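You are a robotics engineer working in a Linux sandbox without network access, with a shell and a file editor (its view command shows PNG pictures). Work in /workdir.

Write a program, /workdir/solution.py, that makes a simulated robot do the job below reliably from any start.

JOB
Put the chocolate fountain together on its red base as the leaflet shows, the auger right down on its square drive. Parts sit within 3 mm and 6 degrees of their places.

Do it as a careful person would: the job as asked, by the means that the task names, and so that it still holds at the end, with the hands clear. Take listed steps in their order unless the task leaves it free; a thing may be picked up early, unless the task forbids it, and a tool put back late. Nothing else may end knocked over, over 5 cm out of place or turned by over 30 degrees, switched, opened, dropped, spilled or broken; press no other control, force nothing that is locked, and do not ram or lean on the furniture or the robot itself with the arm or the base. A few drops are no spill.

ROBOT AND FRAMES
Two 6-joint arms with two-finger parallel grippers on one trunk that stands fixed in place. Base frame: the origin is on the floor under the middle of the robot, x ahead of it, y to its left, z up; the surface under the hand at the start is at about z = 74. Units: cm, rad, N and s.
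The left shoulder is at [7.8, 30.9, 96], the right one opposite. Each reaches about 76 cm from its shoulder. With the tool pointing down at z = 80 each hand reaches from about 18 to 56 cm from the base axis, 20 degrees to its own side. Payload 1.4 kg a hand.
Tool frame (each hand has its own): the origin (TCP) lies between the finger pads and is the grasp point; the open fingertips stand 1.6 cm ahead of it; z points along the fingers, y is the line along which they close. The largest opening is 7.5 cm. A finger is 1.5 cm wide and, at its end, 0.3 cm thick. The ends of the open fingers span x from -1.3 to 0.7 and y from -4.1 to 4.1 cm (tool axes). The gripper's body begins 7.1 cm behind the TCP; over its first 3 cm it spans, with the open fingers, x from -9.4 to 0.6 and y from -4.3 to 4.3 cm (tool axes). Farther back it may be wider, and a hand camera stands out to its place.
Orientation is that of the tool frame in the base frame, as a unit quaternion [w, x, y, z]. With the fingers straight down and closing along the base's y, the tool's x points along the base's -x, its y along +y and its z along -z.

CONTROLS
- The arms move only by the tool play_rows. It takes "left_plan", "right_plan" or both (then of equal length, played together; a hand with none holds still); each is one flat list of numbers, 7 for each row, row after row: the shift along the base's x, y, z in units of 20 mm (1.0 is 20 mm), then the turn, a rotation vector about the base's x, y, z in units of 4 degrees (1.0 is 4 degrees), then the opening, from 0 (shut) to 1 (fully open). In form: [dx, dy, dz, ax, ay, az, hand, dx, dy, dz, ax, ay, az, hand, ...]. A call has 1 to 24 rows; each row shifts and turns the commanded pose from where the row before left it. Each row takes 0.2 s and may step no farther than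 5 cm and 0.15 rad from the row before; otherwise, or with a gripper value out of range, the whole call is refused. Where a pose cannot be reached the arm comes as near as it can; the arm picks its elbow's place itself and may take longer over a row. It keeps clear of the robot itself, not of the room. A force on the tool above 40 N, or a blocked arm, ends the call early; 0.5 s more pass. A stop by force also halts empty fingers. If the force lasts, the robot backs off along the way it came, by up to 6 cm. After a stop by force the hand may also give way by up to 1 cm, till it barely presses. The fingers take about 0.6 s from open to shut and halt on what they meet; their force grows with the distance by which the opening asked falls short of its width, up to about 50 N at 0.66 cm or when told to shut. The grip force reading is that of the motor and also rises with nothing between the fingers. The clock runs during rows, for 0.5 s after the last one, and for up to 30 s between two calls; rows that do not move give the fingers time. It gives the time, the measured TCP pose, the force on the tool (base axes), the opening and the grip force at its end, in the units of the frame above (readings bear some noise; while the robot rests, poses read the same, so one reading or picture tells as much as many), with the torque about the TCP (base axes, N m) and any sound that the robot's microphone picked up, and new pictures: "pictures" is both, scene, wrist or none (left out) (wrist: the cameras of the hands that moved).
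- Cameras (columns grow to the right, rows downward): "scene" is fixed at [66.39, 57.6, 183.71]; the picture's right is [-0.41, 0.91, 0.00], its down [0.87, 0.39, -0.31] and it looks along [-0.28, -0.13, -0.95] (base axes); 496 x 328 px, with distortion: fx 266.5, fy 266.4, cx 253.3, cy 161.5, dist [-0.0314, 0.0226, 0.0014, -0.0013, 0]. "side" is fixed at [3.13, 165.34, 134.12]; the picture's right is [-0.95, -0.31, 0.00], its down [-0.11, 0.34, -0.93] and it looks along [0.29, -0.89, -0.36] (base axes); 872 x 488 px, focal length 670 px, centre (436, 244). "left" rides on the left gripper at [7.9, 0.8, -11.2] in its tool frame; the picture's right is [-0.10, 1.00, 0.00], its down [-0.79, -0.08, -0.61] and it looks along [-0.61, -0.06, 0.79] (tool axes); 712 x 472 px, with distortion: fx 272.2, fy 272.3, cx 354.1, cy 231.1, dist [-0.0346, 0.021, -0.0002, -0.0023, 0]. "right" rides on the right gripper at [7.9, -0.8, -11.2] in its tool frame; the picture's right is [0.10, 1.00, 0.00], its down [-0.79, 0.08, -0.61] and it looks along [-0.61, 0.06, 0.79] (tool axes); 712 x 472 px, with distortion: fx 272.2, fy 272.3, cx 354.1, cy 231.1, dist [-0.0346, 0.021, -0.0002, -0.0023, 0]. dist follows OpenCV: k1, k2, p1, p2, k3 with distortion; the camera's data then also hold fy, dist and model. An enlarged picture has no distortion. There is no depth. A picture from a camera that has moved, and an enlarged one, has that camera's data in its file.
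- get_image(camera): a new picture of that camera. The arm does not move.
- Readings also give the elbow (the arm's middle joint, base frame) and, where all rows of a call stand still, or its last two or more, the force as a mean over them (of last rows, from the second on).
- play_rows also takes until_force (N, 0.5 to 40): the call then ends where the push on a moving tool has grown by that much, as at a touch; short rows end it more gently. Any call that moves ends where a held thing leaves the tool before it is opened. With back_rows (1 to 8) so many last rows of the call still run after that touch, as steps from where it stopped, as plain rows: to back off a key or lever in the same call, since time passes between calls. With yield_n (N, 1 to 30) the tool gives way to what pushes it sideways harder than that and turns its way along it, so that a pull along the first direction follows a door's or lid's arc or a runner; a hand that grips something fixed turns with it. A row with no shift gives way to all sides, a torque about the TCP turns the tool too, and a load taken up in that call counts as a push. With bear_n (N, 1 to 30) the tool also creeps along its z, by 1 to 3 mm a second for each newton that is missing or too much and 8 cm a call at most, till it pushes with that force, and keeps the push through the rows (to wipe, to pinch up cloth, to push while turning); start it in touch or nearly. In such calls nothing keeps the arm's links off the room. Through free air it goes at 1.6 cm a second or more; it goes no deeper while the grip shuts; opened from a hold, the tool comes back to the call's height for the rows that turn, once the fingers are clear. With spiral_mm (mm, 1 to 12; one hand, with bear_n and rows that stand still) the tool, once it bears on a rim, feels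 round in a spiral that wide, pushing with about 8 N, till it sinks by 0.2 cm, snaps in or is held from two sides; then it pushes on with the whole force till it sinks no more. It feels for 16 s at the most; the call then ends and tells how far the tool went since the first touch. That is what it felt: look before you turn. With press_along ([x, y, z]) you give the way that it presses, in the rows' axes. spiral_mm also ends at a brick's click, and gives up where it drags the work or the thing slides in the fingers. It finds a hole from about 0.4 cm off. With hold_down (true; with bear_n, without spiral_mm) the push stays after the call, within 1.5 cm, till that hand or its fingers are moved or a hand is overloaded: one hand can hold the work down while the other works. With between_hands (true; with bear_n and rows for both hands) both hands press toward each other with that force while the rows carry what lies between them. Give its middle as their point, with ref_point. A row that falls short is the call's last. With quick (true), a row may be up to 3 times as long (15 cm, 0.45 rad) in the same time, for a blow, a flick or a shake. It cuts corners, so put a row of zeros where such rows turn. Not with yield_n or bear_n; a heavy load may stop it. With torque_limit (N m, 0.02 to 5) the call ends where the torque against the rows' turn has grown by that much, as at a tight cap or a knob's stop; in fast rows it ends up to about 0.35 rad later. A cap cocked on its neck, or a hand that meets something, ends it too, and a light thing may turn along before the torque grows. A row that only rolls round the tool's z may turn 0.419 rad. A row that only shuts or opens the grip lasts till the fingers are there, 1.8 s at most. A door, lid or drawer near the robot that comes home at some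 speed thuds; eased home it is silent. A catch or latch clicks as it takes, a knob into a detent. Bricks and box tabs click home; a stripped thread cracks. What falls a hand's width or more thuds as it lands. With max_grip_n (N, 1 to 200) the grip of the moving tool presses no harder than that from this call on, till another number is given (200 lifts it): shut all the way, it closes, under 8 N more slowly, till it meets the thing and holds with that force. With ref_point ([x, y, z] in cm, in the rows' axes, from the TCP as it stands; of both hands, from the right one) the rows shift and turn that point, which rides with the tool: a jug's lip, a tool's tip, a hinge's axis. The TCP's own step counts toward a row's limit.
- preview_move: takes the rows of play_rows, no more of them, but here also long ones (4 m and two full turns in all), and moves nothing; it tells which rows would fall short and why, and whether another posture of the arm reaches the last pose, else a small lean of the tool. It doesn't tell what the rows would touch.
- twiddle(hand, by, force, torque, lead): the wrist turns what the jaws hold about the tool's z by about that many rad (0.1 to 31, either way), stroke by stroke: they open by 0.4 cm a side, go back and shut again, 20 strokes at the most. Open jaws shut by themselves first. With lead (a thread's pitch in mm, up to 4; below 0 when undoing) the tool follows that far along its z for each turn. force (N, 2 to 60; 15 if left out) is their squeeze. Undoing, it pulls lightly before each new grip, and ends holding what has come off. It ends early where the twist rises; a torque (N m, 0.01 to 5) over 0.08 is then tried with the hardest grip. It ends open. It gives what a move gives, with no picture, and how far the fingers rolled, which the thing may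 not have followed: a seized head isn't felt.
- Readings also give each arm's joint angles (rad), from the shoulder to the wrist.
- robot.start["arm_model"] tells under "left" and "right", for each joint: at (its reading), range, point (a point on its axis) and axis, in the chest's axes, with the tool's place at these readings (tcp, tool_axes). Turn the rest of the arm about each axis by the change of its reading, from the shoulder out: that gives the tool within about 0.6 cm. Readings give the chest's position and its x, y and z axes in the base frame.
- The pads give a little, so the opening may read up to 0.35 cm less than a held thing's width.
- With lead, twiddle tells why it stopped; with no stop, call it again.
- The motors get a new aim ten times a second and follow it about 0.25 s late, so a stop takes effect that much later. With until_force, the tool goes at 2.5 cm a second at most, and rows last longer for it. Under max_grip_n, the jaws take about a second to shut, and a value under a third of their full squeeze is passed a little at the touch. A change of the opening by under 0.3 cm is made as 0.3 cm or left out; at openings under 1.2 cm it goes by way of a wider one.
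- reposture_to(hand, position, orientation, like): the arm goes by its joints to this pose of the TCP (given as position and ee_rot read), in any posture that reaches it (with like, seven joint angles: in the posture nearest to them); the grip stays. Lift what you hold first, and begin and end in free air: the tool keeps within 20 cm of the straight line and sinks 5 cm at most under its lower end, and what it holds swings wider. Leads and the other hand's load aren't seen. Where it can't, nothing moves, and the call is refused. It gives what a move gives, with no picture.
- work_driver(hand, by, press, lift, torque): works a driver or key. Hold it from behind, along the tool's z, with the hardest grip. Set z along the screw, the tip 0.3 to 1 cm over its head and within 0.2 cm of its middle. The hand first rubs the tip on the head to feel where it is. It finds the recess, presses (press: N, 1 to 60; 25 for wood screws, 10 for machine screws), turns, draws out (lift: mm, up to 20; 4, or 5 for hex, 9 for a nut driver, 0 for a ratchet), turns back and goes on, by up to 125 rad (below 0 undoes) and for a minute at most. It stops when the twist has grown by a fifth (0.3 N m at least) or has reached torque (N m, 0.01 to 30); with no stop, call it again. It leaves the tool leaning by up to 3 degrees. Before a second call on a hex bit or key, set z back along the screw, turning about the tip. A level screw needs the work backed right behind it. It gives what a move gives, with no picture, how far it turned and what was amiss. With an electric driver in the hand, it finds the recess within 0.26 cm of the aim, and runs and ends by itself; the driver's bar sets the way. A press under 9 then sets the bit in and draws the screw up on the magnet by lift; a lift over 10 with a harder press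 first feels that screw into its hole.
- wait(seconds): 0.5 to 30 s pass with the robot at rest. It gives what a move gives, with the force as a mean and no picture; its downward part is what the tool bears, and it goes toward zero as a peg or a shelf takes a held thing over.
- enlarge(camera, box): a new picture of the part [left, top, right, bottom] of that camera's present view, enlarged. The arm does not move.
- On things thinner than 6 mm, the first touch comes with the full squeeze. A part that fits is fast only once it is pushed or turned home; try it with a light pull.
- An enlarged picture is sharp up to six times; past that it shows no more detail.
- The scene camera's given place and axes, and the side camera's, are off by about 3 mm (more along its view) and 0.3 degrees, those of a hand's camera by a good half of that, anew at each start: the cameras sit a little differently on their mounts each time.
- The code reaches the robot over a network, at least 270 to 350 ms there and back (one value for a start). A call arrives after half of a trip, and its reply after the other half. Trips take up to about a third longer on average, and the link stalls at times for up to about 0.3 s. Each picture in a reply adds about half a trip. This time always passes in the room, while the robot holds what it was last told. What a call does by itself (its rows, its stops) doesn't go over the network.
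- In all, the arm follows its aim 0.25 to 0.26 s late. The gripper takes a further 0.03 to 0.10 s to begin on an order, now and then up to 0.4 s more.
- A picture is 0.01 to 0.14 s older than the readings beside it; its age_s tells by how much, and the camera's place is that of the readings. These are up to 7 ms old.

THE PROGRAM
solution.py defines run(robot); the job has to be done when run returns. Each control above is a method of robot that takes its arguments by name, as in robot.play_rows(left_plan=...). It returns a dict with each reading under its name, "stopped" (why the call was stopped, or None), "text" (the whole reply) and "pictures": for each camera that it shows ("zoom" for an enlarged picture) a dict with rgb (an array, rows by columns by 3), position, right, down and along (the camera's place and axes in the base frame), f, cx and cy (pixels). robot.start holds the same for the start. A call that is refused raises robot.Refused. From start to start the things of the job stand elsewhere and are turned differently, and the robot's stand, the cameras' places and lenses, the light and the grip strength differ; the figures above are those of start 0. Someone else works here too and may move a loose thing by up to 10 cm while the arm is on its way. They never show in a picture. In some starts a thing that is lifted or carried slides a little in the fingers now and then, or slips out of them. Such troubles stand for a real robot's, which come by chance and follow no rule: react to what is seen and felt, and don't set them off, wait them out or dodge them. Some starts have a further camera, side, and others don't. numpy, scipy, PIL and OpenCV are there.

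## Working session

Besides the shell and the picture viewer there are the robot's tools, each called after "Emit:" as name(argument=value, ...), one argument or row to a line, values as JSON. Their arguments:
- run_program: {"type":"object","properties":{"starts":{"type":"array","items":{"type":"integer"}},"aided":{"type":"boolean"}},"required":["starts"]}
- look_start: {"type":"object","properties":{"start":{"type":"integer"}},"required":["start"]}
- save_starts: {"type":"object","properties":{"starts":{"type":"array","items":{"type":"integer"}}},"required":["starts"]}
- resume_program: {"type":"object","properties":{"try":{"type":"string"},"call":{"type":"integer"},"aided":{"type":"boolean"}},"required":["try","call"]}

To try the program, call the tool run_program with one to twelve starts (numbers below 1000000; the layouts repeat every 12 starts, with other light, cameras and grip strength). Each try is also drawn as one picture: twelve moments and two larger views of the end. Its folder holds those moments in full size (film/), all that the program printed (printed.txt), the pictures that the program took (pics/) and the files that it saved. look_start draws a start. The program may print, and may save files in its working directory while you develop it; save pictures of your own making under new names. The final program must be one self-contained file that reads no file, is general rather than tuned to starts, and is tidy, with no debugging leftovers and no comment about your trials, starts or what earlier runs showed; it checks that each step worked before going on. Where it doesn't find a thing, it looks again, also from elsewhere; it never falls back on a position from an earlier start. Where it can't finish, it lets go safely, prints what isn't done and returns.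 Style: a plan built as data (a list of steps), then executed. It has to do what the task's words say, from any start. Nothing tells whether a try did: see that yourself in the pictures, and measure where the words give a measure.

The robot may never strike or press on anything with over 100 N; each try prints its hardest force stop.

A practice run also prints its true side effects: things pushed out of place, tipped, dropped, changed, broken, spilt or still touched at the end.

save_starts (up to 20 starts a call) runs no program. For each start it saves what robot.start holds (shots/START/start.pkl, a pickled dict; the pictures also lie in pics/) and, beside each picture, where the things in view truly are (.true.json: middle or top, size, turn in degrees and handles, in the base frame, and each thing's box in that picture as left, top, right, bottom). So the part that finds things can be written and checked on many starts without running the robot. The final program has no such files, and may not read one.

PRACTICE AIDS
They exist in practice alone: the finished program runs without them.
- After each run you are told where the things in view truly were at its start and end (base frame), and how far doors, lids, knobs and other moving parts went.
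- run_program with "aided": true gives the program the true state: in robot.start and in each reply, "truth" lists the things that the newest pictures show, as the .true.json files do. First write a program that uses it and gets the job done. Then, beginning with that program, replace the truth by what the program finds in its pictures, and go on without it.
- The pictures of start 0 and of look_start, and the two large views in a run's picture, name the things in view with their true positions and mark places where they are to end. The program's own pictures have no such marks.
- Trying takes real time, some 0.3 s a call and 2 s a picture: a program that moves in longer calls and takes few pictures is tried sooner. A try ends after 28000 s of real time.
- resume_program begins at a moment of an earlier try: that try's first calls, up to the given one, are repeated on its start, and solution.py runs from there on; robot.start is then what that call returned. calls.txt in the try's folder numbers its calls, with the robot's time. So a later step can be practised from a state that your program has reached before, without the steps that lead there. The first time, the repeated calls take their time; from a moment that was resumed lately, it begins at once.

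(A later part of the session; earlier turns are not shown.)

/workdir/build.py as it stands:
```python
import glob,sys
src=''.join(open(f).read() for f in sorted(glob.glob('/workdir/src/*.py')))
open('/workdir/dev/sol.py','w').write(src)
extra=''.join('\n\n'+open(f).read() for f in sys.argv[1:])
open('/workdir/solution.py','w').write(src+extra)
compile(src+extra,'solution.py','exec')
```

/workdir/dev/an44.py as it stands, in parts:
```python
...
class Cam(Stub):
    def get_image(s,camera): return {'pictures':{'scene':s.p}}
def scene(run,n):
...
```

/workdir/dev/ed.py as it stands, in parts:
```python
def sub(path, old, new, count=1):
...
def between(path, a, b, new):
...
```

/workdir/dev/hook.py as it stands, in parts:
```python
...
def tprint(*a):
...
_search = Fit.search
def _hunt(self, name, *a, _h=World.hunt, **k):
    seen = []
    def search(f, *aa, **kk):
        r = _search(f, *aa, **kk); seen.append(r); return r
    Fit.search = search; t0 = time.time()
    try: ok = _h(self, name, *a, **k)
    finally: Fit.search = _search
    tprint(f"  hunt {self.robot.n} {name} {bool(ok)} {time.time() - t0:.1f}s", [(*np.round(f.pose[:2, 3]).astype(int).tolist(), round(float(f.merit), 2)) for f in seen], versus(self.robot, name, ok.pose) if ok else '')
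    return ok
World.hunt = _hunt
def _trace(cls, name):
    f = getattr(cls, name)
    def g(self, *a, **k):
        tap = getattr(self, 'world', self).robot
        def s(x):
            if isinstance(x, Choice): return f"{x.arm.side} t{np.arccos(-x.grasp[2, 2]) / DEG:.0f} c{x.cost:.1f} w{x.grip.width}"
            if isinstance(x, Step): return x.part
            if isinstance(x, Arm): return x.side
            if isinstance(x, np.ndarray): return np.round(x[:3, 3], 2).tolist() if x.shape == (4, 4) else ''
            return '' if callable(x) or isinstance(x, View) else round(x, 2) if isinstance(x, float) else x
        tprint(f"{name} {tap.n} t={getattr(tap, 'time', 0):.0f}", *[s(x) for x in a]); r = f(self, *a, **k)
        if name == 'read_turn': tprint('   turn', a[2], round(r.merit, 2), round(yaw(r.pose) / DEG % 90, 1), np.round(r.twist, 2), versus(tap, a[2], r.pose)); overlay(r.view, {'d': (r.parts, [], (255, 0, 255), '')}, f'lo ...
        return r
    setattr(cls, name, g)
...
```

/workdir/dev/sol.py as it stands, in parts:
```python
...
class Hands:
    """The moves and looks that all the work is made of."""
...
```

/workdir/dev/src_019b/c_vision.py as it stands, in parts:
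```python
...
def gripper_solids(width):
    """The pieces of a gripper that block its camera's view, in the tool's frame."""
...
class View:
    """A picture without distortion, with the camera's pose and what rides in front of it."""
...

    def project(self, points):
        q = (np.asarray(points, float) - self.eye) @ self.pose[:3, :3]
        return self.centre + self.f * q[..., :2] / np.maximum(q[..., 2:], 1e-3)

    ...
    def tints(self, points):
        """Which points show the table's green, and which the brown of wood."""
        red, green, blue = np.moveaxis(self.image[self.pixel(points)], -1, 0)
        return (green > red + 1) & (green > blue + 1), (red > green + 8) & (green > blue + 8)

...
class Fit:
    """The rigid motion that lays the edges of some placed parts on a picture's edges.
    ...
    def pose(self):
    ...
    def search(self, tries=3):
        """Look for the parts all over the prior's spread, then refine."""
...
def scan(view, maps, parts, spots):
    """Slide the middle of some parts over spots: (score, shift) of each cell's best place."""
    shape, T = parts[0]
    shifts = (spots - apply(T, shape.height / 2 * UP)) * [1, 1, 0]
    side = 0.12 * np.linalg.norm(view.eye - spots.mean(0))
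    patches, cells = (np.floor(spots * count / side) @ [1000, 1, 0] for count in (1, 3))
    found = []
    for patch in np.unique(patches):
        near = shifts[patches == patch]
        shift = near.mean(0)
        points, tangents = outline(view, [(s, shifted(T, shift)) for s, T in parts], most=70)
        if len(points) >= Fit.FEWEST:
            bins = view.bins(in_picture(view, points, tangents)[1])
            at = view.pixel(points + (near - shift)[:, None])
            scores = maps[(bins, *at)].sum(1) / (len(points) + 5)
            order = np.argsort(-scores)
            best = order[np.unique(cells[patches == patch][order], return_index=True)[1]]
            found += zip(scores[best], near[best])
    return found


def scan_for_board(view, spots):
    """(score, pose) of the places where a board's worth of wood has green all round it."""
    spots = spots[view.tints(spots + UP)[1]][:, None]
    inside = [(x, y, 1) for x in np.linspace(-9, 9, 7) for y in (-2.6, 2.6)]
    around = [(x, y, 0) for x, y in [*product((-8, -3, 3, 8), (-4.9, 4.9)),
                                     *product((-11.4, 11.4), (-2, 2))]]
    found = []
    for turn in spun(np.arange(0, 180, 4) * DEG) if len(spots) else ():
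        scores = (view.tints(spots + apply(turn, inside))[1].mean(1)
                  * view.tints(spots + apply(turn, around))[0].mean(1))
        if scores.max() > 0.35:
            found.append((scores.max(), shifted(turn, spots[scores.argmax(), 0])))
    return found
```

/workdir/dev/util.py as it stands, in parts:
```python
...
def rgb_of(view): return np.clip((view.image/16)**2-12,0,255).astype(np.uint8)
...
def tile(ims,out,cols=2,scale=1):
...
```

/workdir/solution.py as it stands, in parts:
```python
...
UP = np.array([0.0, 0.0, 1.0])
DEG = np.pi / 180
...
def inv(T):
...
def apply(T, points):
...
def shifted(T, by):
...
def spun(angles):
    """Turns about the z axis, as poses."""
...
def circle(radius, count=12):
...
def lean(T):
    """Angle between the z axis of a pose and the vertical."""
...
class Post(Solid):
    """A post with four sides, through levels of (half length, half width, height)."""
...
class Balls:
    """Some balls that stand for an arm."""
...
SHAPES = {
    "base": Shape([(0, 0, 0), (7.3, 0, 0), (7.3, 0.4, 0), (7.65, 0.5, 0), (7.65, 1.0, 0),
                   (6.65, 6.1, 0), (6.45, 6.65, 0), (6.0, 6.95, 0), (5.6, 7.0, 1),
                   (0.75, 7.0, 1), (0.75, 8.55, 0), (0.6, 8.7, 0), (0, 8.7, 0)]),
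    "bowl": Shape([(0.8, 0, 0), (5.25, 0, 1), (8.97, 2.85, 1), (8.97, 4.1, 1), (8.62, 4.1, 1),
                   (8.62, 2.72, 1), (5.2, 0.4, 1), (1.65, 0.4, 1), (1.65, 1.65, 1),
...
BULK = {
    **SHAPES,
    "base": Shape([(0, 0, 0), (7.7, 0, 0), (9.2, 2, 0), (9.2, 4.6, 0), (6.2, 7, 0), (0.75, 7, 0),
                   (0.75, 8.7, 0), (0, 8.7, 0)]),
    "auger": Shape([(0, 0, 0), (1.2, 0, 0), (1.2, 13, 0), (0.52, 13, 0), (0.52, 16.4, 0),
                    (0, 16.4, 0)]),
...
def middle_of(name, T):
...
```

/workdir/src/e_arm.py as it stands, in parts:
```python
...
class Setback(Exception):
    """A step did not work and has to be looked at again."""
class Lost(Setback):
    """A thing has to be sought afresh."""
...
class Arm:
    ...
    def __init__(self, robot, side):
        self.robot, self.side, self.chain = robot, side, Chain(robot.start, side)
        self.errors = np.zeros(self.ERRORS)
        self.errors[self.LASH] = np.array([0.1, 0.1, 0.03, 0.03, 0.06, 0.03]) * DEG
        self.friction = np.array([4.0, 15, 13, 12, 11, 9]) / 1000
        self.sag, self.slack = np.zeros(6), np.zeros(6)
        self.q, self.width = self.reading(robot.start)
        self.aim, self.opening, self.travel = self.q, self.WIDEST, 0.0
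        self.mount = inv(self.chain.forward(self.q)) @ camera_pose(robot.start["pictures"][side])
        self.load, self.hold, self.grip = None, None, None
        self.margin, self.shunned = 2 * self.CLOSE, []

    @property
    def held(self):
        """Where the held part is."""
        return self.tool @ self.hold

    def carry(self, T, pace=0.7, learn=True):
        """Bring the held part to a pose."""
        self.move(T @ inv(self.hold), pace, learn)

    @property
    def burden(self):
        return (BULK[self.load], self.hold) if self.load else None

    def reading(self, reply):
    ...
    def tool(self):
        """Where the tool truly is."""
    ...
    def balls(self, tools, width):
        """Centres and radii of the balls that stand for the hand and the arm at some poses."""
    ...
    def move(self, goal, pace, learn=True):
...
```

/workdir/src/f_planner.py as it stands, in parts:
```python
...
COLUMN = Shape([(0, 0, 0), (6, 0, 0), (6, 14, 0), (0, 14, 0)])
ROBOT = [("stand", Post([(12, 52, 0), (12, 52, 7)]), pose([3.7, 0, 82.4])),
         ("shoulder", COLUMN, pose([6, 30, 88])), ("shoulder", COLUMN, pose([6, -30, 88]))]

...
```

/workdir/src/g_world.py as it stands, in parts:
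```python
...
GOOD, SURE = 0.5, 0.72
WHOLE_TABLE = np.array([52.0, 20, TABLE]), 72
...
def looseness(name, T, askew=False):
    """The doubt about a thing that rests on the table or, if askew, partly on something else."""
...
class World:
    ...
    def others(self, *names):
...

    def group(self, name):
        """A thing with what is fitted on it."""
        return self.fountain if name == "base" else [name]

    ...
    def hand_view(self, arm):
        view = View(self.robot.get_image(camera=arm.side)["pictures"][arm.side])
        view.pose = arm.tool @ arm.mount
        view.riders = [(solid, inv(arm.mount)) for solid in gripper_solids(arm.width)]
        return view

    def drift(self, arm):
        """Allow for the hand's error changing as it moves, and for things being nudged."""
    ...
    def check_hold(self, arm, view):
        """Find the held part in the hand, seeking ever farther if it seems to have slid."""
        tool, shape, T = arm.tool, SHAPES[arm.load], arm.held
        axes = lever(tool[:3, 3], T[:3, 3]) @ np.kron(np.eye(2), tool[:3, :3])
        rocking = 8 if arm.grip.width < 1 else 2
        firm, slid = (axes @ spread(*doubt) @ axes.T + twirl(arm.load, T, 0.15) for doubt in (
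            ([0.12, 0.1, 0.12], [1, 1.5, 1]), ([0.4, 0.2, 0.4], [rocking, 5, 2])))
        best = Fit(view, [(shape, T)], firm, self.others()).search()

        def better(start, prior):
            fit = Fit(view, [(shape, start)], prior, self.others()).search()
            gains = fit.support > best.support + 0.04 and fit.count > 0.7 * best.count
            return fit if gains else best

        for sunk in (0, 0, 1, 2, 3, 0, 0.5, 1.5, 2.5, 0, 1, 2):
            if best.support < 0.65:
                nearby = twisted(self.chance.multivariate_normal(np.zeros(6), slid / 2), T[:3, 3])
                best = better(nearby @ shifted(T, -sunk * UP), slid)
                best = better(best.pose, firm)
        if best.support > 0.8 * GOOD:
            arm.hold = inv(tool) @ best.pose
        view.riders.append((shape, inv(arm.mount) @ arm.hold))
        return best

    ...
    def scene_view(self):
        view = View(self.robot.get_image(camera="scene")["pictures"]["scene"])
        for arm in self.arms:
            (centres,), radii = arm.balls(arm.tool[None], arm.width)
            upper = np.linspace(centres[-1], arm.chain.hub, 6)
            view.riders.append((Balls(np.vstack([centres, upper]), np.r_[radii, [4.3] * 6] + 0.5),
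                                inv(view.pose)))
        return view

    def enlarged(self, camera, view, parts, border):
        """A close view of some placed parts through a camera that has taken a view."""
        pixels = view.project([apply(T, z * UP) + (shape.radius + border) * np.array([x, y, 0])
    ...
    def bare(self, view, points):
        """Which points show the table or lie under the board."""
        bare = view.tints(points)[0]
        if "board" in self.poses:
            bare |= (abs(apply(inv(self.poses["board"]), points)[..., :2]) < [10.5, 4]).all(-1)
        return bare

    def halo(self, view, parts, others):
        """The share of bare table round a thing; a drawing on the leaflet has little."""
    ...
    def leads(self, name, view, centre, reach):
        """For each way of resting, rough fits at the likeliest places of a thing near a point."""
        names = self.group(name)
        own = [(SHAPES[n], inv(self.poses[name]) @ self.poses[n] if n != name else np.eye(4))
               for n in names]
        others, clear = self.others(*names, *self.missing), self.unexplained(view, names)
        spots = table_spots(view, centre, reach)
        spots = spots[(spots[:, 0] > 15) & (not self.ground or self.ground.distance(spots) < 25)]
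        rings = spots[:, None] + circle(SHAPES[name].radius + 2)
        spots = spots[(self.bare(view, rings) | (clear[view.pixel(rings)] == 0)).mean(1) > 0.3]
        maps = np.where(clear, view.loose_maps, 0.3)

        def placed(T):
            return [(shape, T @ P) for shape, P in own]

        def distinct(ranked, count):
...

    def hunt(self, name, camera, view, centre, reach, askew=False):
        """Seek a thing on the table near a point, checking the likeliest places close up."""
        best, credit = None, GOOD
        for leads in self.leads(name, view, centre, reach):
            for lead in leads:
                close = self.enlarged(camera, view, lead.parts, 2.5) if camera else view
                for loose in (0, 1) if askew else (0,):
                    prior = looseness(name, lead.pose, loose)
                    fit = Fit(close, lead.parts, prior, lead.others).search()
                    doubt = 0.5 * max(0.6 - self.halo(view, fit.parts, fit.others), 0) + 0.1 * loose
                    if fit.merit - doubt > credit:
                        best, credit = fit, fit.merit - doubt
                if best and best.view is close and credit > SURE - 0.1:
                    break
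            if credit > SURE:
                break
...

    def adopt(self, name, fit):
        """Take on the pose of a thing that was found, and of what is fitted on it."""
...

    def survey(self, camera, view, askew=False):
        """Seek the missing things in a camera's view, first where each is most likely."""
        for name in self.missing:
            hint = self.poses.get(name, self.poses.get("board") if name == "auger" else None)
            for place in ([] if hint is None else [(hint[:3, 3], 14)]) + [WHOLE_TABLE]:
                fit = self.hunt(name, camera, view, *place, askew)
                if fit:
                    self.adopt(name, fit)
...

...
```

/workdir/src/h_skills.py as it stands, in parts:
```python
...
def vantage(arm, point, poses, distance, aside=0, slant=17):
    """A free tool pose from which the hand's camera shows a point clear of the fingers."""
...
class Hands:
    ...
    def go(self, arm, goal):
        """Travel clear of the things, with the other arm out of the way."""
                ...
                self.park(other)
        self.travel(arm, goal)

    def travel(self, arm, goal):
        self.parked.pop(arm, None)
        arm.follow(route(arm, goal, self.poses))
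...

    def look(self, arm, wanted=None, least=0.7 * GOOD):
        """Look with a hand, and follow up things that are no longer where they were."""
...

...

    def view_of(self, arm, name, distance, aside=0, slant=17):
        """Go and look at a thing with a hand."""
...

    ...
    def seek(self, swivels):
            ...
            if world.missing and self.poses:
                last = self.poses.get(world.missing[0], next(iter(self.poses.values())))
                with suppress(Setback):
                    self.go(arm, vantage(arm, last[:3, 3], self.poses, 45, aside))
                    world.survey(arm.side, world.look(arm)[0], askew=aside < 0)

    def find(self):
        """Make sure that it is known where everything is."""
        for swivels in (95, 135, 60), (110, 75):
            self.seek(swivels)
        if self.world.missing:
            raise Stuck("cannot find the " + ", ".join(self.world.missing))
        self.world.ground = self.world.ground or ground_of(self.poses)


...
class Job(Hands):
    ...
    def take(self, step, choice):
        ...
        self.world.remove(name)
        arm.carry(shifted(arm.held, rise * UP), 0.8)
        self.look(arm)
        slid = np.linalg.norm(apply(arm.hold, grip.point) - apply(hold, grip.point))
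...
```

```bash
cd /workdir/dev; sed -i 's/if st.get(.truth.): seen/if isinstance(st,dict) and st.get("truth"): seen/' an58.py; python3 an58.py
```

```text
0 0 [(33, 36, 196), (37, 43, 206), (31, 36, 193)] | 1 1 [(20, 31, 235), (35, 42, 186), (33, 36, 185)] | 2 2 [(10, 9, 159), (34, 46, 197), (34, 39, 206)] | 3 3 [(31, 35, 227), (34, 44, 194), (31, 41, 202)] | 4 4 [(33, 36, 162), (35, 46, 191), (34, 40, 184)] | 5 5 [(35, 43, 188), None, (28, 41, 213)] | 6 6 [(32, 39, 183), (35, 44, 172), (37, 42, 205)] | 7 7 [(27, 29, 156), (37, 46, 189), (33, 41, 195)] | 8 8 [(27, 36, 176), (27, 40, 184), (30, 34, 183)] | 9 9 [(27, 31, 154), (28, 36, 171), (28, 33, 171)] | 10 10 [(34, 43, 174), (34, 47, 195), (32, 45, 208)] | 11 11 [(23, 40, 187), None, (30, 39, 195)] | 24 0 [(25, 38, 183), (39, 47, 190), None] | 25 1 [(29, 40, 186), (33, 46, 187), (32, 43, 194)] | 26 2 [(35, 41, 183), None, (32, 37, 209)] | 27 3 [(37, 48, 205), (39, 54, 204), (31, 42, 212)] | 28 4 [(25, 34, 152), (30, 41, 173), (22, 32, 170)] | 29 5 [(4, 6, 186), (39, 52, 212), (32, 43, 215)] | 30 6 [(30, 38, 166), (32, 40, 183), (30, 36, 187)] | 31 7 [(33, 46, 194), (33, 48, 210), (36, 48, 233)] | 33 9 [(28, 39, 172), (25, 45, 187), (28, 38, 192)] | 34 10 [(38, 46, 203), None, (32, 41, 212)] | 35 11 [(8, 9, 189), (35, 48, 205), (33, 41, 206)] | 36 0 [(27, 35, 247), (29, 41, 193), (30, 40, 204)] | 37 1 [(29, 33, 167), (31, 37, 180), (29, 33, 187)] | 38 2 [(32, 42, 191), None, (26, 35, 198)] | 39 3 [(36, 47, 198), (39, 53, 207), (32, 43, 231)] | 40 4 [(24, 31, 152), (40, 43, 189), (28, 35, 176)] | 41 5 [(1, 4, 160), (35, 45, 193), (29, 37, 209)] | 42 6 [(30, 40, 179), (33, 45, 198), (31, 39, 217)] | 43 7 [(36, 46, 211), None, (31, 39, 203)] | 45 9 [(34, 38, 159), (31, 41, 175), (35, 38, 169)] | 46 10 [(34, 41, 191), None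, (32, 38, 197)] | 47 11 [(6, 6, 147), (31, 44, 190), (34, 41, 204)] | 48 0 [(31, 41, 191), (32, 47, 223), (45, 46, 210)] | 49 1 [(33, 38, 235), (32, 42, 173), (29, 42, 186)] | 50 2 [(17, 18, 246), (32, 41, 184), (28, 35, 204)] | 51 3 [(30, 42, 243), (30, 45, 212), (25, 36, 215)] | 52 4 [(28, 36, 188), (33, 47, 204), (28, 42, 189)] | 53 5 [(31, 39, 179), None, (36, 42, 216)] | 54 6 [(33, 46, 188), (32, 50, 203), (33, 43, 205)] | 55 7 [(33, 51, 209), (32, 51, 211), (35, 47, 237)] | 57 9 [(25, 31, 235), (30, 39, 171), None] | 58 10 [(43, 51, 204), None, (32, 47, 236)] | 59 11 [(10, 11, 261), (35, 50, 215), (36, 47, 228)] | 60 0 [(34, 39, 174), (35, 46, 192), (32, 36, 189)] | 61 1 [(3, 4, 152), (32, 36, 193), (22, 34, 200)] | 62 2 [(30, 37, 185), (32, 42, 181), (30, 35, 181)] | 63 3 [(33, 48, 213), None, (24, 41, 228)] | 64 4 [(29, 37, 159), (35, 47, 178), (32, 39, 172)] | 65 5 [(25, 37, 193), None, (27, 38, 230)] | 66 6 [(32, 47, 219), (27, 48, 206), (26, 43, 229)] | 67 7 [(9, 19, 240), (29, 42, 191), (26, 36, 185)] | 69 9 [(26, 35, 158), (28, 39, 167), (28, 36, 148)] | 70 10 [(31, 44, 203), (32, 48, 210), (30, 41, 229)] | 71 11 [(14, 29, 242), (30, 40, 184), (31, 37, 199)] | 72 0 [(29, 39, 186), (38, 52, 212), (34, 43, 181)] | 73 1 [(30, 40, 189), (34, 43, 207), (29, 36, 203)] | 74 2 [(30, 41, 176), (31, 44, 192), (29, 41, 207)] | 75 3 [(28, 40, 209), None, (24, 37, 218)] | 76 4 [(24, 29, 163), (33, 40, 190), (27, 36, 174)] | 77 5 [(28, 37, 185), (30, 41, 186), (28, 37, 202)] | 78 6 [(27, 33, 167), (30, 42, 193), (24, 34, 196)] | 79 7 [(23, 38, 184), (26, 44, 203), (25, 36, 196)] | 81 9 [(30, 37, 166), (34, 42, 188), None] | 82 10 [(25, 35, 163), (40, 48, 189), (31, 40, 199)] | 83 11 [(29, 33, 238), (30, 40, 185), (31, 36, 184)] | 84 0 [(27, 36, 172), (29, 42, 191), (26,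 37, 190)] | 85 1 [(28, 36, 222), (28, 39, 197), (29, 36, 207)] | 86 2 [(28, 39, 192), None, (25, 35, 234)] | 87 3 [(33, 40, 188), (30, 42, 193), (32, 41, 221)] | 88 4 [(20, 27, 153), (33, 43, 188), (31, 38, 180)] | 89 5 [(29, 38, 260), (26, 46, 200), (27, 40, 210)] | 90 6 [(29, 38, 174), (32, 45, 202), (33, 41, 216)] | 91 7 [(7, 4, 259), (33, 42, 194), (33, 40, 200)] | 93 9 [(19, 28, 148), (23, 33, 150), (21, 33, 164)] | 94 10 [(22, 39, 185), (34, 49, 202), (28, 39, 208)] | 95 11 [(36, 50, 205), None, (35, 46, 227)] | 128 8 [(27, 31, 143), (32, 40, 168), (36, 41, 186)] | 140 8 [(27, 37, 170), (30, 42, 182), (27, 34, 198)] | 152 8 [(31, 37, 170), (30, 40, 181), (30, 35, 179)] | 164 8 [(9, 10, 142), (33, 42, 181), (26, 40, 183)] | 176 8 [(32, 44, 181), (32, 43, 187), (32, 41, 204)] | 
```

```bash
cd /workdir/dev; cat > an59.py <<'EOF'
from an44 import *
ims=[]
for run in '23/88 23/93 23/84 23/85 23/86 23/89 23/90 23/91 23/94 23/95 23/176 23/87'.split():
    w,v,P,st=scene(run,5); r,g,b=np.moveaxis(v.image,-1,0)
    im=rgb_of(v).copy(); m=(r>g+14)&(g>b+18); im[m]=(255,0,255); ims.append(im)
tile(ims,'/tmp/a.png',3)
EOF
python3 an59.py
```

```text
(no output)
```

View /tmp/a.png

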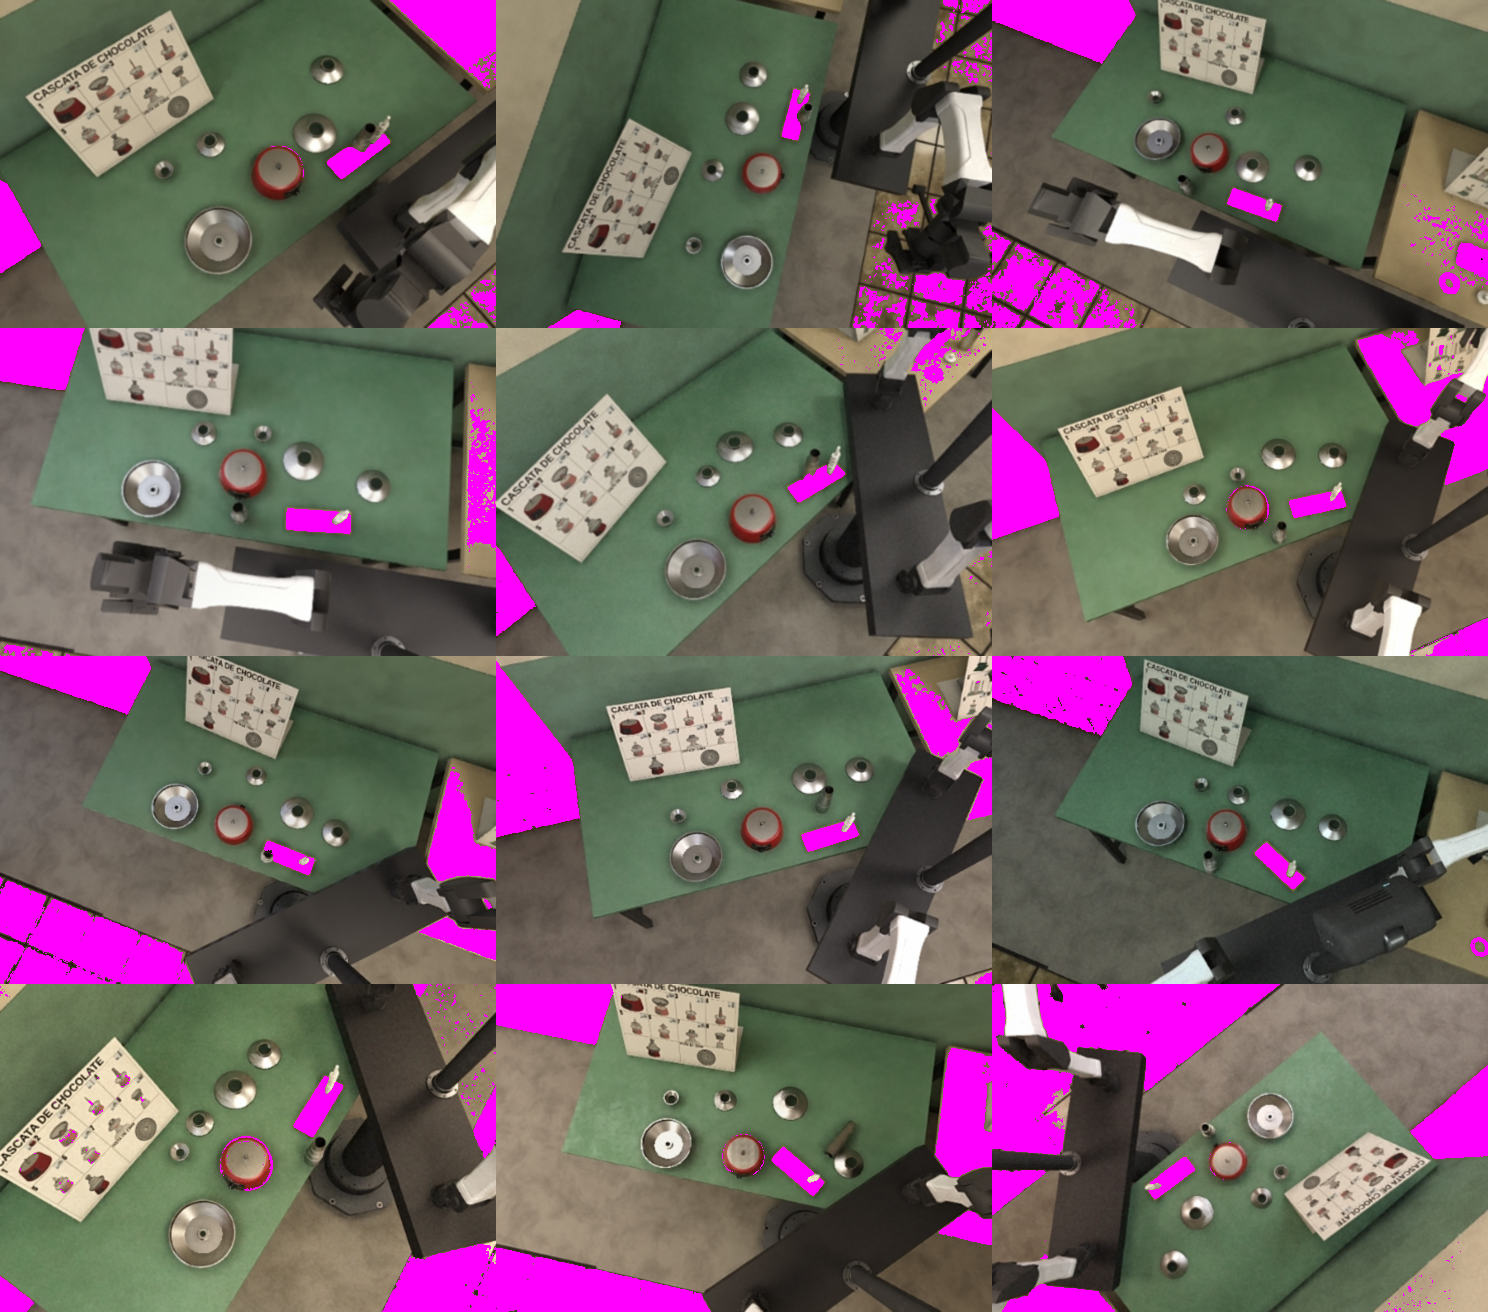

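```bash
cd /workdir/dev; python3 an49.py 018 020 023 2>&1 | cut -c1-220; cd ..; grep -v "carry" runs/023_start86/trace.txt | sed -n 1,60p | cut -c1-190
```

```text
018_start128 [('crown', 118, 119, [0.4, -0.1, 0.0], 'held at', 128), ('board', 172, 173, [-0.2, 0.2, 0.0], 'held at', None)]
020_start48 [('bowl', 27, 28, [-2.8, 7.7, 0.0], 'held at', 72)]
020_start49 [('base', 21, 22, [-1.9, 6.4, 0.0], 'held at', None)]
020_start50 [('crown', 43, 44, [-0.3, -0.1, 0.2], 'held at', 59)]
020_start51 [('crown', 46, 47, [7.8, 3.4, 0.0], 'held at', None)]
020_start54 [('bowl', 57, 58, [4.7, -5.8, 0.0], 'held at', 77)]
020_start55 [('crown', 83, 84, [0.4, 0.0, 0.0], 'held at', 89), ('crown', 84, 85, [0.3, 0.1, 0.0], 'held at', 89)]
020_start58 [('crown', 45, 46, [-2.2, 0.6, 0.0], 'held at', 59)]
020_start59 [('base', 24, 25, [-5.4, 4.9, 0.0], 'held at', None), ('board', 122, 123, [-0.3, -0.5, 0.0], 'held at', None)]
023_start176 [('middle', 289, 290, [-8.8, -2.3, 0.0], 'held at', None)]
023_start84 [('small', 180, 181, [-4.3, 2.6, 0.0], 'held at', 456), ('small', 437, 438, [-0.3, -0.1, 0.0], 'held at', 456)]
023_start85 [('board', 88, 89, [0.2, 0.3, 0.0], 'held at', None)]
023_start86 [('base', 27, 28, [-5.0, -1.0, 0.0], 'held at', None), ('base', 28, 29, [-2.0, -0.4, 0.0], 'held at', None)]
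023_start93 [('bowl', 64, 65, [-0.6, -6.7, 0.0], 'held at', 84), ('bowl', 65, 66, [-0.2, -1.5, 0.0], 'held at', 84)]
park 0 t=0 left 95
park 2 t=7 right 95
  hunt 6 base True 2.4s [(47, 10, 0.86)] err[-0.86, 0.38, -0.01] tilt 0.1/0
  hunt 11 bowl True 8.2s [(64, 27, 0.55), (25, -11, 0.19), (55, -19, 0.15), (30, -2, 0.17), (30, -8, 0.16)] err[-0.94, 0.37, -0.07] tilt 0.2/0
  hunt 12 large True 2.2s [(55, -18, 0.83)] err[-0.92, 0.47, -0.01] tilt 0.2/0
  hunt 13 middle True 2.9s [(35, -24, 0.87)] err[-0.8, 0.37, -0.01] tilt 0.1/0
  hunt 14 small True 3.3s [(63, -6, 0.87)] err[-0.95, 0.53, -0.01] tilt 0.1/0
  hunt 15 board True 2.4s [(26, -5, 0.79)] err[-0.84, 0.32, 0.06] tilt 0.2/0 yaw -180
  hunt 21 auger True 22.9s [(22, -8, 0.64), (23, -9, 0.28), (19, -13, 0.25), (18, -18, 0.29), (15, -22, 0.24), (36, 2, 0.2)] err[-0.8, 0.34, -0.0] tilt 0.2/0 yaw 2
  hunt 22 tower True 6.2s [(29, -7, 0.76)] err[-0.8, 0.16, -0.26] tilt 0.3/0
  hunt 23 crown True 4.8s [(75, 11, 0.85)] err[-1.04, 0.45, 0.04] tilt 0.1/0
take 23 t=16 crown left t44 c9.0 w0.65
  look 27 l w7.5 [59.2, 19.1, 91.0] corr [-1.0, 0.56, -0.58] 2.63deg bowl:0.79/339 small:0.70/155 large:0.80/173 crown:0.61/131 base:0.91/77
  look 30 l w7.5 [58.1, 10.1, 91.1] corr [0.13, -0.01, -0.19] 0.31deg bowl:0.73/430 small:0.76/197 crown:0.62/131 large:0.89/29
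  look 35 l w2.15 [69.0, 13.1, 80.6] corr [0.25, 0.28, 0.09] 0.32deg bowl:0.72/302 crown:0.71/217
  look 38 l w2.15 [71.1, 12.2, 78.2] corr [-0.13, -0.08, -0.14] 0.11deg bowl:0.68/258 crown:0.73/239
  look 41 l w2.15 [72.2, 11.6, 77.1] corr [-0.02, -0.09, 0.0] 0.11deg crown:0.71/247 bowl:0.60/204
  look 45 l w0.47 [71.5, 11.8, 77.7] corr [-0.05, -0.01, -0.13] 0.13deg crown:0.71/209 bowl:0.62/214
      held crown off seat [45.68, 17.34, -20.88] moved [0.46, -0.09, 0.33] 8.8deg err[-0.78, 0.45, -0.05] tilt 6.1/6 | err[6.21, 1.86, -0.01]
set_down 45 t=83 left [50.0, -6.0, 74.0]
  look 48 l w0.47 [47.0, -6.4, 80.0] corr [0.08, 0.08, 0.36] 0.28deg crown:0.74/212 small:0.72/216 middle:0.93/59 large:0.93/33
      held crown off seat [21.06, 0.49, -18.79] moved [-0.02, 0.01, 0.05] 0.4deg err[-0.99, 0.48, 0.15] tilt 0.6/1 | err[6.23, 1.86, -0.01]
lower 48 t=90 left [50.0, -6.0, 74.0]
  look 55 l w2.17 [43.6, -6.5, 81.1] corr [-0.02, -0.01, -0.13] 0.09deg crown:0.70/223 small:0.76/195 large:0.84/150 board:0.96/88 tower:0.93/66 middle:0.00/0
take 55 t=102 bowl left t38 c1.6 w3.3
  look 60 l w5.47 [62.1, 26.5, 82.1] corr [-0.08, -0.15, 0.01] 0.09deg bowl:0.68/525
  look 63 l w5.47 [63.2, 26.7, 78.9] corr [0.02, 0.0, 0.03] 0.02deg bowl:0.66/586
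  look 68 l w5.47 [63.2, 26.7, 76.2] corr [0.04, 0.02, 0.0] 0.06deg bowl:0.70/531
  look 72 l w3.19 [62.4, 26.8, 77.5] corr [0.01, 0.02, 0.01] 0.01deg bowl:0.68/504
      held bowl off seat [15.32, 17.14, -5.76] moved [-0.02, 0.22, -0.02] 0.4deg err[-0.85, 0.5, 0.08] tilt 1.9/2 | err[6.2, 1.84, -0.01]
seat 72 t=132 left bowl
  look 75 l w3.15 [37.5, 14.4, 89.5] corr [-0.0, -0.0, -0.01] 0.06deg bowl:0.66/501 tower:0.74/115 middle:0.73/83 board:0.95/79
      held bowl off seat [-9.5, 4.61, 6.18] moved [-0.02, 0.02, -0.02] 0.2deg err[-0.7, 0.24, 0.12] tilt 1.0/1 | err[6.2, 1.84, -0.01]
thread 76 t=142 left bowl  10.0 0.13
  look 78 l w3.15 [46.5, 10.1, 86.9] corr [-0.08, 0.05, -0.03] 0.17deg bowl:0.68/502 base:0.21/135 middle:0.94/34 large:0.90/26
      held bowl off seat [-0.52, 0.24, 3.61] moved [0.0, -0.0, 0.0] 0.0deg err[-0.8, 0.47, 0.05] tilt 1.6/1 | err[6.2, 1.84, -0.01]
chase 78 t=144 base  True
  hunt 78 base False 2.0s [(43, 7, 0.25), (47, 10, 0.21), (46, 7, 0.15), (45, 3, 0.12), (42, 6, 0.15)] 
### bowl: the base is not where it was
park 79 t=148 left 95
park 81 t=158 right 95
  hunt 83 base True 3.9s [(40, 8, 0.89)] err[-0.78, 0.34, -0.01] tilt 0.1/0
seat 83 t=158 left bowl
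###    STOPPED 85 stopped in row 14 (left hand): the held thing left the tool; the comma
### bowl: the bowl is not where it was
park 86 t=170 left 95
park 88 t=178 right 95
  hunt 94 bowl False 9.3s [(22, 15, 0.2), (33, 26, 0.16), (19, 3, 0.16), (30, 16, 0.16), (27, 20, 0.19)] 
  hunt 99 bowl False 9.7s [(41, -8, 0.13), (23, -48, 0.11), (27, -52, 0.1), (25, -20, 0.13), (81, -6, 0.16)] 
park 99 t=178 left 135
park 100 t=190 right 135
  hunt 107 bowl False 14.4s [(22, 14, 0.2), (21, 16, 0.19), (24, -1, 0.15), (24, -2, 0.19), (33, 23, 0.16), (33, 23, 0.17), (19, 3, 0.15), (17, 4, 0.16), (31, 18, 0.16), (30, 17, 0.16)] 
  hunt 112 bowl False 17.7s [(24, -46, 0.1), (24, -46, 0.12), (25, -50, 0.09), (25, -50, 0.1), (25, -20, 0.13), (25, -20, 0.15), (23, -48, 0.1), (23, -49, 0.11), (24, -42, 0.1), (24, -42, 0.
park 112 t=193 left 60
park 113 t=210 right 60
  hunt 120 bowl False 13.5s [(23, 16, 0.19), (23, 15, 0.19), (30, 19, 0.16), (30, 17, 0.16), (19, 3, 0.15), (21, 2, 0.17), (33, 24, 0.16), (33, 26, 0.17), (40, 25, 0.12), (40, 23, 0.13)] 
  hunt 125 bowl False 15.5s [(80, -5, 0.15), (80, -6, 0.16), (41, -9, 0.11), (41, -9, 0.14), (24, -42, 0.1), (23, -42, 0.1), (27, -52, 0.1), (27, -52, 0.11), (22, -47, 0.12), (21, -47, 0.13)
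  look 129 l w5.45 [14.8, 13.3, 101.4] corr [-0.05, 0.12, 0.04] 0.16deg tower:0.74/157 board:0.63/163 auger:0.71/155 base:0.77/96
  hunt 134 bowl False 13.8s [(20, 7, 0.14), (21, 22, 0.09), (21, 16, 0.09), (19, 15, 0.1), (20, 1, 0.13)] 
  hunt 139 bowl False 12.1s [(79, -9, 0.21), (76, -12, 0.18), (83, -2, 0.17), (82, -4, 0.17), (78, -34, 0.08)] 
```

```bash
cd /workdir; cp -r src dev/src_023; PYTHONPATH=dev python3 - <<'EOF'
from ed import *
sub('src/c_vision.py','(red > green + 8) & (green > blue + 8)','(red > green + 14) & (green > blue + 18)')
between('src/c_vision.py','def scan_for_board','    return found\n"END"','') if 0 else None
s=open('src/c_vision.py').read()
s=s[:s.index('def scan_for_board')]+'''def scan_for_board(view, spots):
    """(score, pose) of the places where a board's worth of wood has green on both sides."""
    spots = spots[view.tints(spots + circle(2.5, 4)[:, None] + UP)[1].any(0)][:, None]
    inside = [(x, y, 1) for x in np.linspace(-9, 9, 7) for y in (-2.6, 2.6)]
    side = [(x, 4.7, 0) for x in np.linspace(-9, 9, 6)] + [(-11.4, 2, 0), (11.4, 2, 0)]
    found = []
    for turn in spun(np.arange(0, 180, 4) * DEG) if len(spots) else ():
        left, right = (view.tints(spots + way * apply(turn, side))[0].mean(1) for way in (-1, 1))
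        scores = view.tints(spots + apply(turn, inside))[1].mean(1) * np.sqrt(left * right)
        if scores.max() > 0.3:
            found.append((scores.max(), shifted(turn, spots[scores.argmax(), 0])))
    return found
'''
open('src/c_vision.py','w').write(s)

sub('src/f_planner.py','''ROBOT = [("stand", Post([(12, 52, 0), (12, 52, 7)]), pose([3.7, 0, 82.4])),
         ("shoulder", COLUMN, pose([6, 30, 88])), ("shoulder", COLUMN, pose([6, -30, 88]))]''',
'''STAND = Post([(12, 52, 0), (12, 52, 7)]), pose([3.7, 0, 82.4])
ROBOT = [("stand", *STAND), *(("shoulder", COLUMN, pose([6, y, 88])) for y in (30, -30))]''')

sub('src/g_world.py','''        view.riders = [(solid, inv(arm.mount)) for solid in gripper_solids(arm.width)]
        return view
''','''        view.riders = [(solid, inv(arm.mount)) for solid in gripper_solids(arm.width)]
        view.cover(*STAND)
        return view
''')
sub('src/g_world.py','''        view.riders.append((shape, inv(arm.mount) @ arm.hold))
''','''        view.cover(shape, arm.held)
''')
sub('src/g_world.py','''        view = View(self.robot.get_image(camera="scene")["pictures"]["scene"])
        for arm in self.arms:
            (centres,), radii = arm.balls(arm.tool[None], arm.width)
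            upper = np.linspace(centres[-1], arm.chain.hub, 6)
            view.riders.append((Balls(np.vstack([centres, upper]), np.r_[radii, [4.3] * 6] + 0.5),
                                inv(view.pose)))
        return view
''','''        view = View(self.robot.get_image(camera="scene")["pictures"]["scene"])
        view.cover(*STAND)
        for arm in self.arms:
            (centres,), radii = arm.balls(arm.tool[None], arm.width)
            upper = np.linspace(centres[-1], arm.chain.hub, 6)
            view.cover(Balls(np.vstack([centres, upper]), np.r_[radii, [4.3] * 6] + 0.5), pose())
            if arm.load:
                view.cover(BULK[arm.load], arm.held)
        return view
''')
sub('src/c_vision.py','''    def project(self, points):''','''    def cover(self, shape, T):
        """Note something that stands in the way; it keeps its place in the picture."""
        self.riders.append((shape, inv(self.pose) @ T))

    def project(self, points):''')
sub('src/g_world.py','''        """Which points show the table or lie under the board."""
        bare = view.tints(points)[0]
        if "board" in self.poses:
            bare |= (abs(apply(inv(self.poses["board"]), points)[..., :2]) < [10.5, 4]).all(-1)
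        return bare
''','''        """Which points show the table or the board."""
        bare, wood = view.tints(points)
        if "base" in self.poses:
            bare |= wood & (np.linalg.norm(points - self.poses["base"][:3, 3], axis=-1) < 50)
        return bare | self.on_board(points)

    def on_board(self, points):
        return "board" in self.poses and (
            abs(apply(inv(self.poses["board"]), points)[..., :2]) < [10.5, 4]).all(-1)
''')
sub('src/g_world.py','spots[:, 0] > 15','spots[:, 0] > 10')
sub('src/g_world.py','''                    doubt = 0.5 * max(0.6 - self.halo(view, fit.parts, fit.others), 0) + 0.1 * loose
                    if fit.merit - doubt > credit:
                        best, credit = fit, fit.merit - doubt
''','''                    belief = fit.merit + self.odds(name, view, fit) - 0.1 * loose
                    if belief > credit:
                        best, credit = fit, belief
''')
sub('src/g_world.py','''    def hunt(self, name''','''    def odds(self, name, view, fit):
        """What the surroundings say for or against a fit."""
        pegged = name == "auger" and lean(fit.pose) < 0.1 and self.on_board(fit.pose[:3, 3])
        return (0.1 * (pegged or name == "board")
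                - 0.5 * max(0.6 - self.halo(view, fit.parts, fit.others), 0))

    def hunt(self, name''')
sub('src/g_world.py','''    def survey(self, camera, view, askew=False):
        """Seek the missing things in a camera's view, first where each is most likely."""
        for name in self.missing:
            hint = self.poses.get(name, self.poses.get("board") if name == "auger" else None)
            for place in ([] if hint is None else [(hint[:3, 3], 14)]) + [WHOLE_TABLE]:
                fit = self.hunt(name, camera, view, *place, askew)
''','''    def hints(self, name):
        """Where a thing is most likely to be, if anything tells."""
        marks = (name, "board") if name == "auger" else (name,)
        return [self.poses[mark][:3, 3] for mark in marks if mark in self.poses][:1]

    def survey(self, camera, view, askew=False):
        """Seek the missing things in a camera's view, first where each is most likely."""
        for name in self.missing:
            for place in [(hint, 14) for hint in self.hints(name)] + [WHOLE_TABLE]:
                fit = self.hunt(name, camera, view, *place, askew)
''')
sub('src/h_skills.py','''                last = self.poses.get(world.missing[0], next(iter(self.poses.values())))
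                with suppress(Setback):
                    self.go(arm, vantage(arm, last[:3, 3], self.poses, 45, aside))
''','''                places = world.hints(world.missing[0]) + [T[:3, 3] for T in self.poses.values()]
                with suppress(Setback):
                    self.go(arm, vantage(arm, places[0], self.poses, 45, aside))
''')
sub('src/h_skills.py','''        self.travel(arm, goal)

    def travel''','''        self.travel(arm, goal)
        self.glance()

    def travel''')
between('src/h_skills.py','    def look(self, arm, wanted','    def view_of','''    def glance(self):
        """Check with the scene camera that no loose thing has been moved."""
        world, view = self.world, self.world.scene_view()
        for name in world.loose:
            group = world.group(name)
            fit = Fit(view, [(SHAPES[each], self.poses[each]) for each in group],
                      looseness(name, self.poses[name]), world.others(*group)).search()
            if fit.count > 25 and fit.support < GOOD and self.chase(name, "scene", view):
                raise Setback(f"the {name} has been moved")

    def look(self, arm, wanted=None, least=0.7 * GOOD):
        """Look with a hand, and follow up things that are no longer where they were."""
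        view, fits = self.world.look(arm)
        for name in self.world.loose:
            group = self.world.group(name)
            seen, needed = [fits[each] for each in group if each in fits], wanted in group
            plain = sum(fit.count for fit in seen) > (25 if needed else 70) and name != "board"
            if plain and max(fit.merit for fit in seen) < (least if needed else 0.7 * GOOD):
                if self.chase(name, None, view, needed) and (needed or not arm.load):
                    raise Setback(f"the {name} has been moved")
                if needed:
                    raise Lost(name, self.poses[name])
        return view

    def chase(self, name, camera, view, needed=False):
        """Seek a thing round the place where it should have been; tells if it is found anew."""
        before = middle_of(name, self.poses[name])
        fit = self.world.hunt(name, camera, view, before, 11)
        found = fit and (needed or fit.merit > GOOD + 0.1
                         and np.linalg.norm(middle_of(name, fit.pose) - before) > 1.5)
        if found:
            self.world.adopt(name, fit)
        return found

''')
sub('src/g_world.py','''    def group(self, name):''','''    @property
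    def loose(self):
        """The things that stand by themselves, as far as their places are known."""
        return [name for name in self.poses if name not in self.fountain[1:] + self.missing]

    def group(self, name):''')
sub('src/h_skills.py','''        """Make sure that it is known where everything is."""
''','''        """Make sure that it is known where everything is."""
        for arm in self.arms:
            if arm.load and self.world.missing:
                with suppress(Setback):
                    self.go(arm, arm.lifted)
                    self.world.survey("scene", self.world.scene_view())
''')
sub('src/h_skills.py','''        arm.carry(shifted(arm.held, rise * UP), 0.8)
''','''        arm.lifted = shifted(arm.tool, rise * UP)
        arm.move(arm.lifted, 0.8)
''')
sub('src/e_arm.py','self.load, self.hold, self.grip = None, None, None','self.load = self.hold = self.grip = self.lifted = None')
EOF
cat dev/ed.py; python3 build.py dev/hook.py; grep -n "def chase" -B3 -A14 solution.py | head -40
```

```text
def sub(path, old, new, count=1):
    path='/workdir/'+path; s=open(path).read(); assert old in s, (path, old); open(path,'w').write(s.replace(old,new,count))
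def between(path, a, b, new):
    path='/workdir/'+path; s=open(path).read(); i=s.index(a); j=s.index(b,i) if b else len(s); open(path,'w').write(s[:i]+new+s[j:])
1662-                    raise Lost(name, self.poses[name])
1663-        return view
1664-
1665:    def chase(self, name, camera, view, needed=False):
1666-        """Seek a thing round the place where it should have been; tells if it is found anew."""
1667-        before = middle_of(name, self.poses[name])
1668-        fit = self.world.hunt(name, camera, view, before, 11)
1669-        found = fit and (needed or fit.merit > GOOD + 0.1
1670-                         and np.linalg.norm(middle_of(name, fit.pose) - before) > 1.5)
1671-        if found:
1672-            self.world.adopt(name, fit)
1673-        return found
1674-
1675-    def view_of(self, arm, name, distance, aside=0, slant=17):
1676-        """Go and look at a thing with a hand."""
1677-        middle = middle_of(name, self.poses[name])
1678-        self.go(arm, vantage(arm, middle, self.poses, distance, aside, slant))
1679-        return self.look(arm, name)
```

```bash
cd /workdir; cat >> /tmp/ins.txt <<'EOF'
EOF
PYTHONPATH=dev python3 - <<'EOF'
from ed import *
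sub('dev/hook.py','def _trace(cls, name):','''def _glance(self, _g=Hands.glance):
    seen = []; names = self.world.loose; t0 = time.time()
    def search(f, *aa, **kk):
        r = _search(f, *aa, **kk); seen.append(r); return r
    Fit.search = search
    try: _g(self)
    finally:
        Fit.search = _search
        tprint(f"  glance {self.world.robot.n} {time.time() - t0:.1f}s", ' '.join(f"{n}:{f.support:.2f}/{f.count}" for n, f in zip(names, seen)))
Hands.glance = _glance
def _trace(cls, name):''')
sub('dev/hook.py','''    seen = []
    def search(f, *aa, **kk):
        r = _search(f, *aa, **kk); seen.append(r); return r
    Fit.search = search; t0 = time.time()
    try: ok = _h(self, name, *a, **k)
    finally: Fit.search = _search''','''    seen = []; outer = Fit.search
    def search(f, *aa, **kk):
        r = _search(f, *aa, **kk); seen.append(r); return r
    Fit.search = search; t0 = time.time()
    try: ok = _h(self, name, *a, **k)
    finally: Fit.search = outer''')
EOF
python3 build.py dev/hook.py; cd dev; (timeout 560 python3 seedtest.py 23/88 23/84 23/93 23/90 23/86 23/176 23/85 23/87 > /tmp/s1.txt 2>&1 &) ; timeout 560 python3 seedtest.py 23/89 23/91 23/94 23/95 20/52 20/54 20/57 20/50 > /tmp/s2.txt 2>&1; sleep 15; cat /tmp/s1.txt /tmp/s2.txt
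```

```text
23/88  7s
23/84 crown:[1] 6s
23/93 tower:[1] 5s
23/90 tower:[1] 6s
23/86  6s
23/176 auger:[] tower:[0, 1] 13s
23/85  5s
23/87  5s
23/89  6s
23/91  5s
23/94 tower:[2] 6s
23/95  7s
20/52 tower:[] 5s
20/54  6s
20/57  5s
20/50  5s
```

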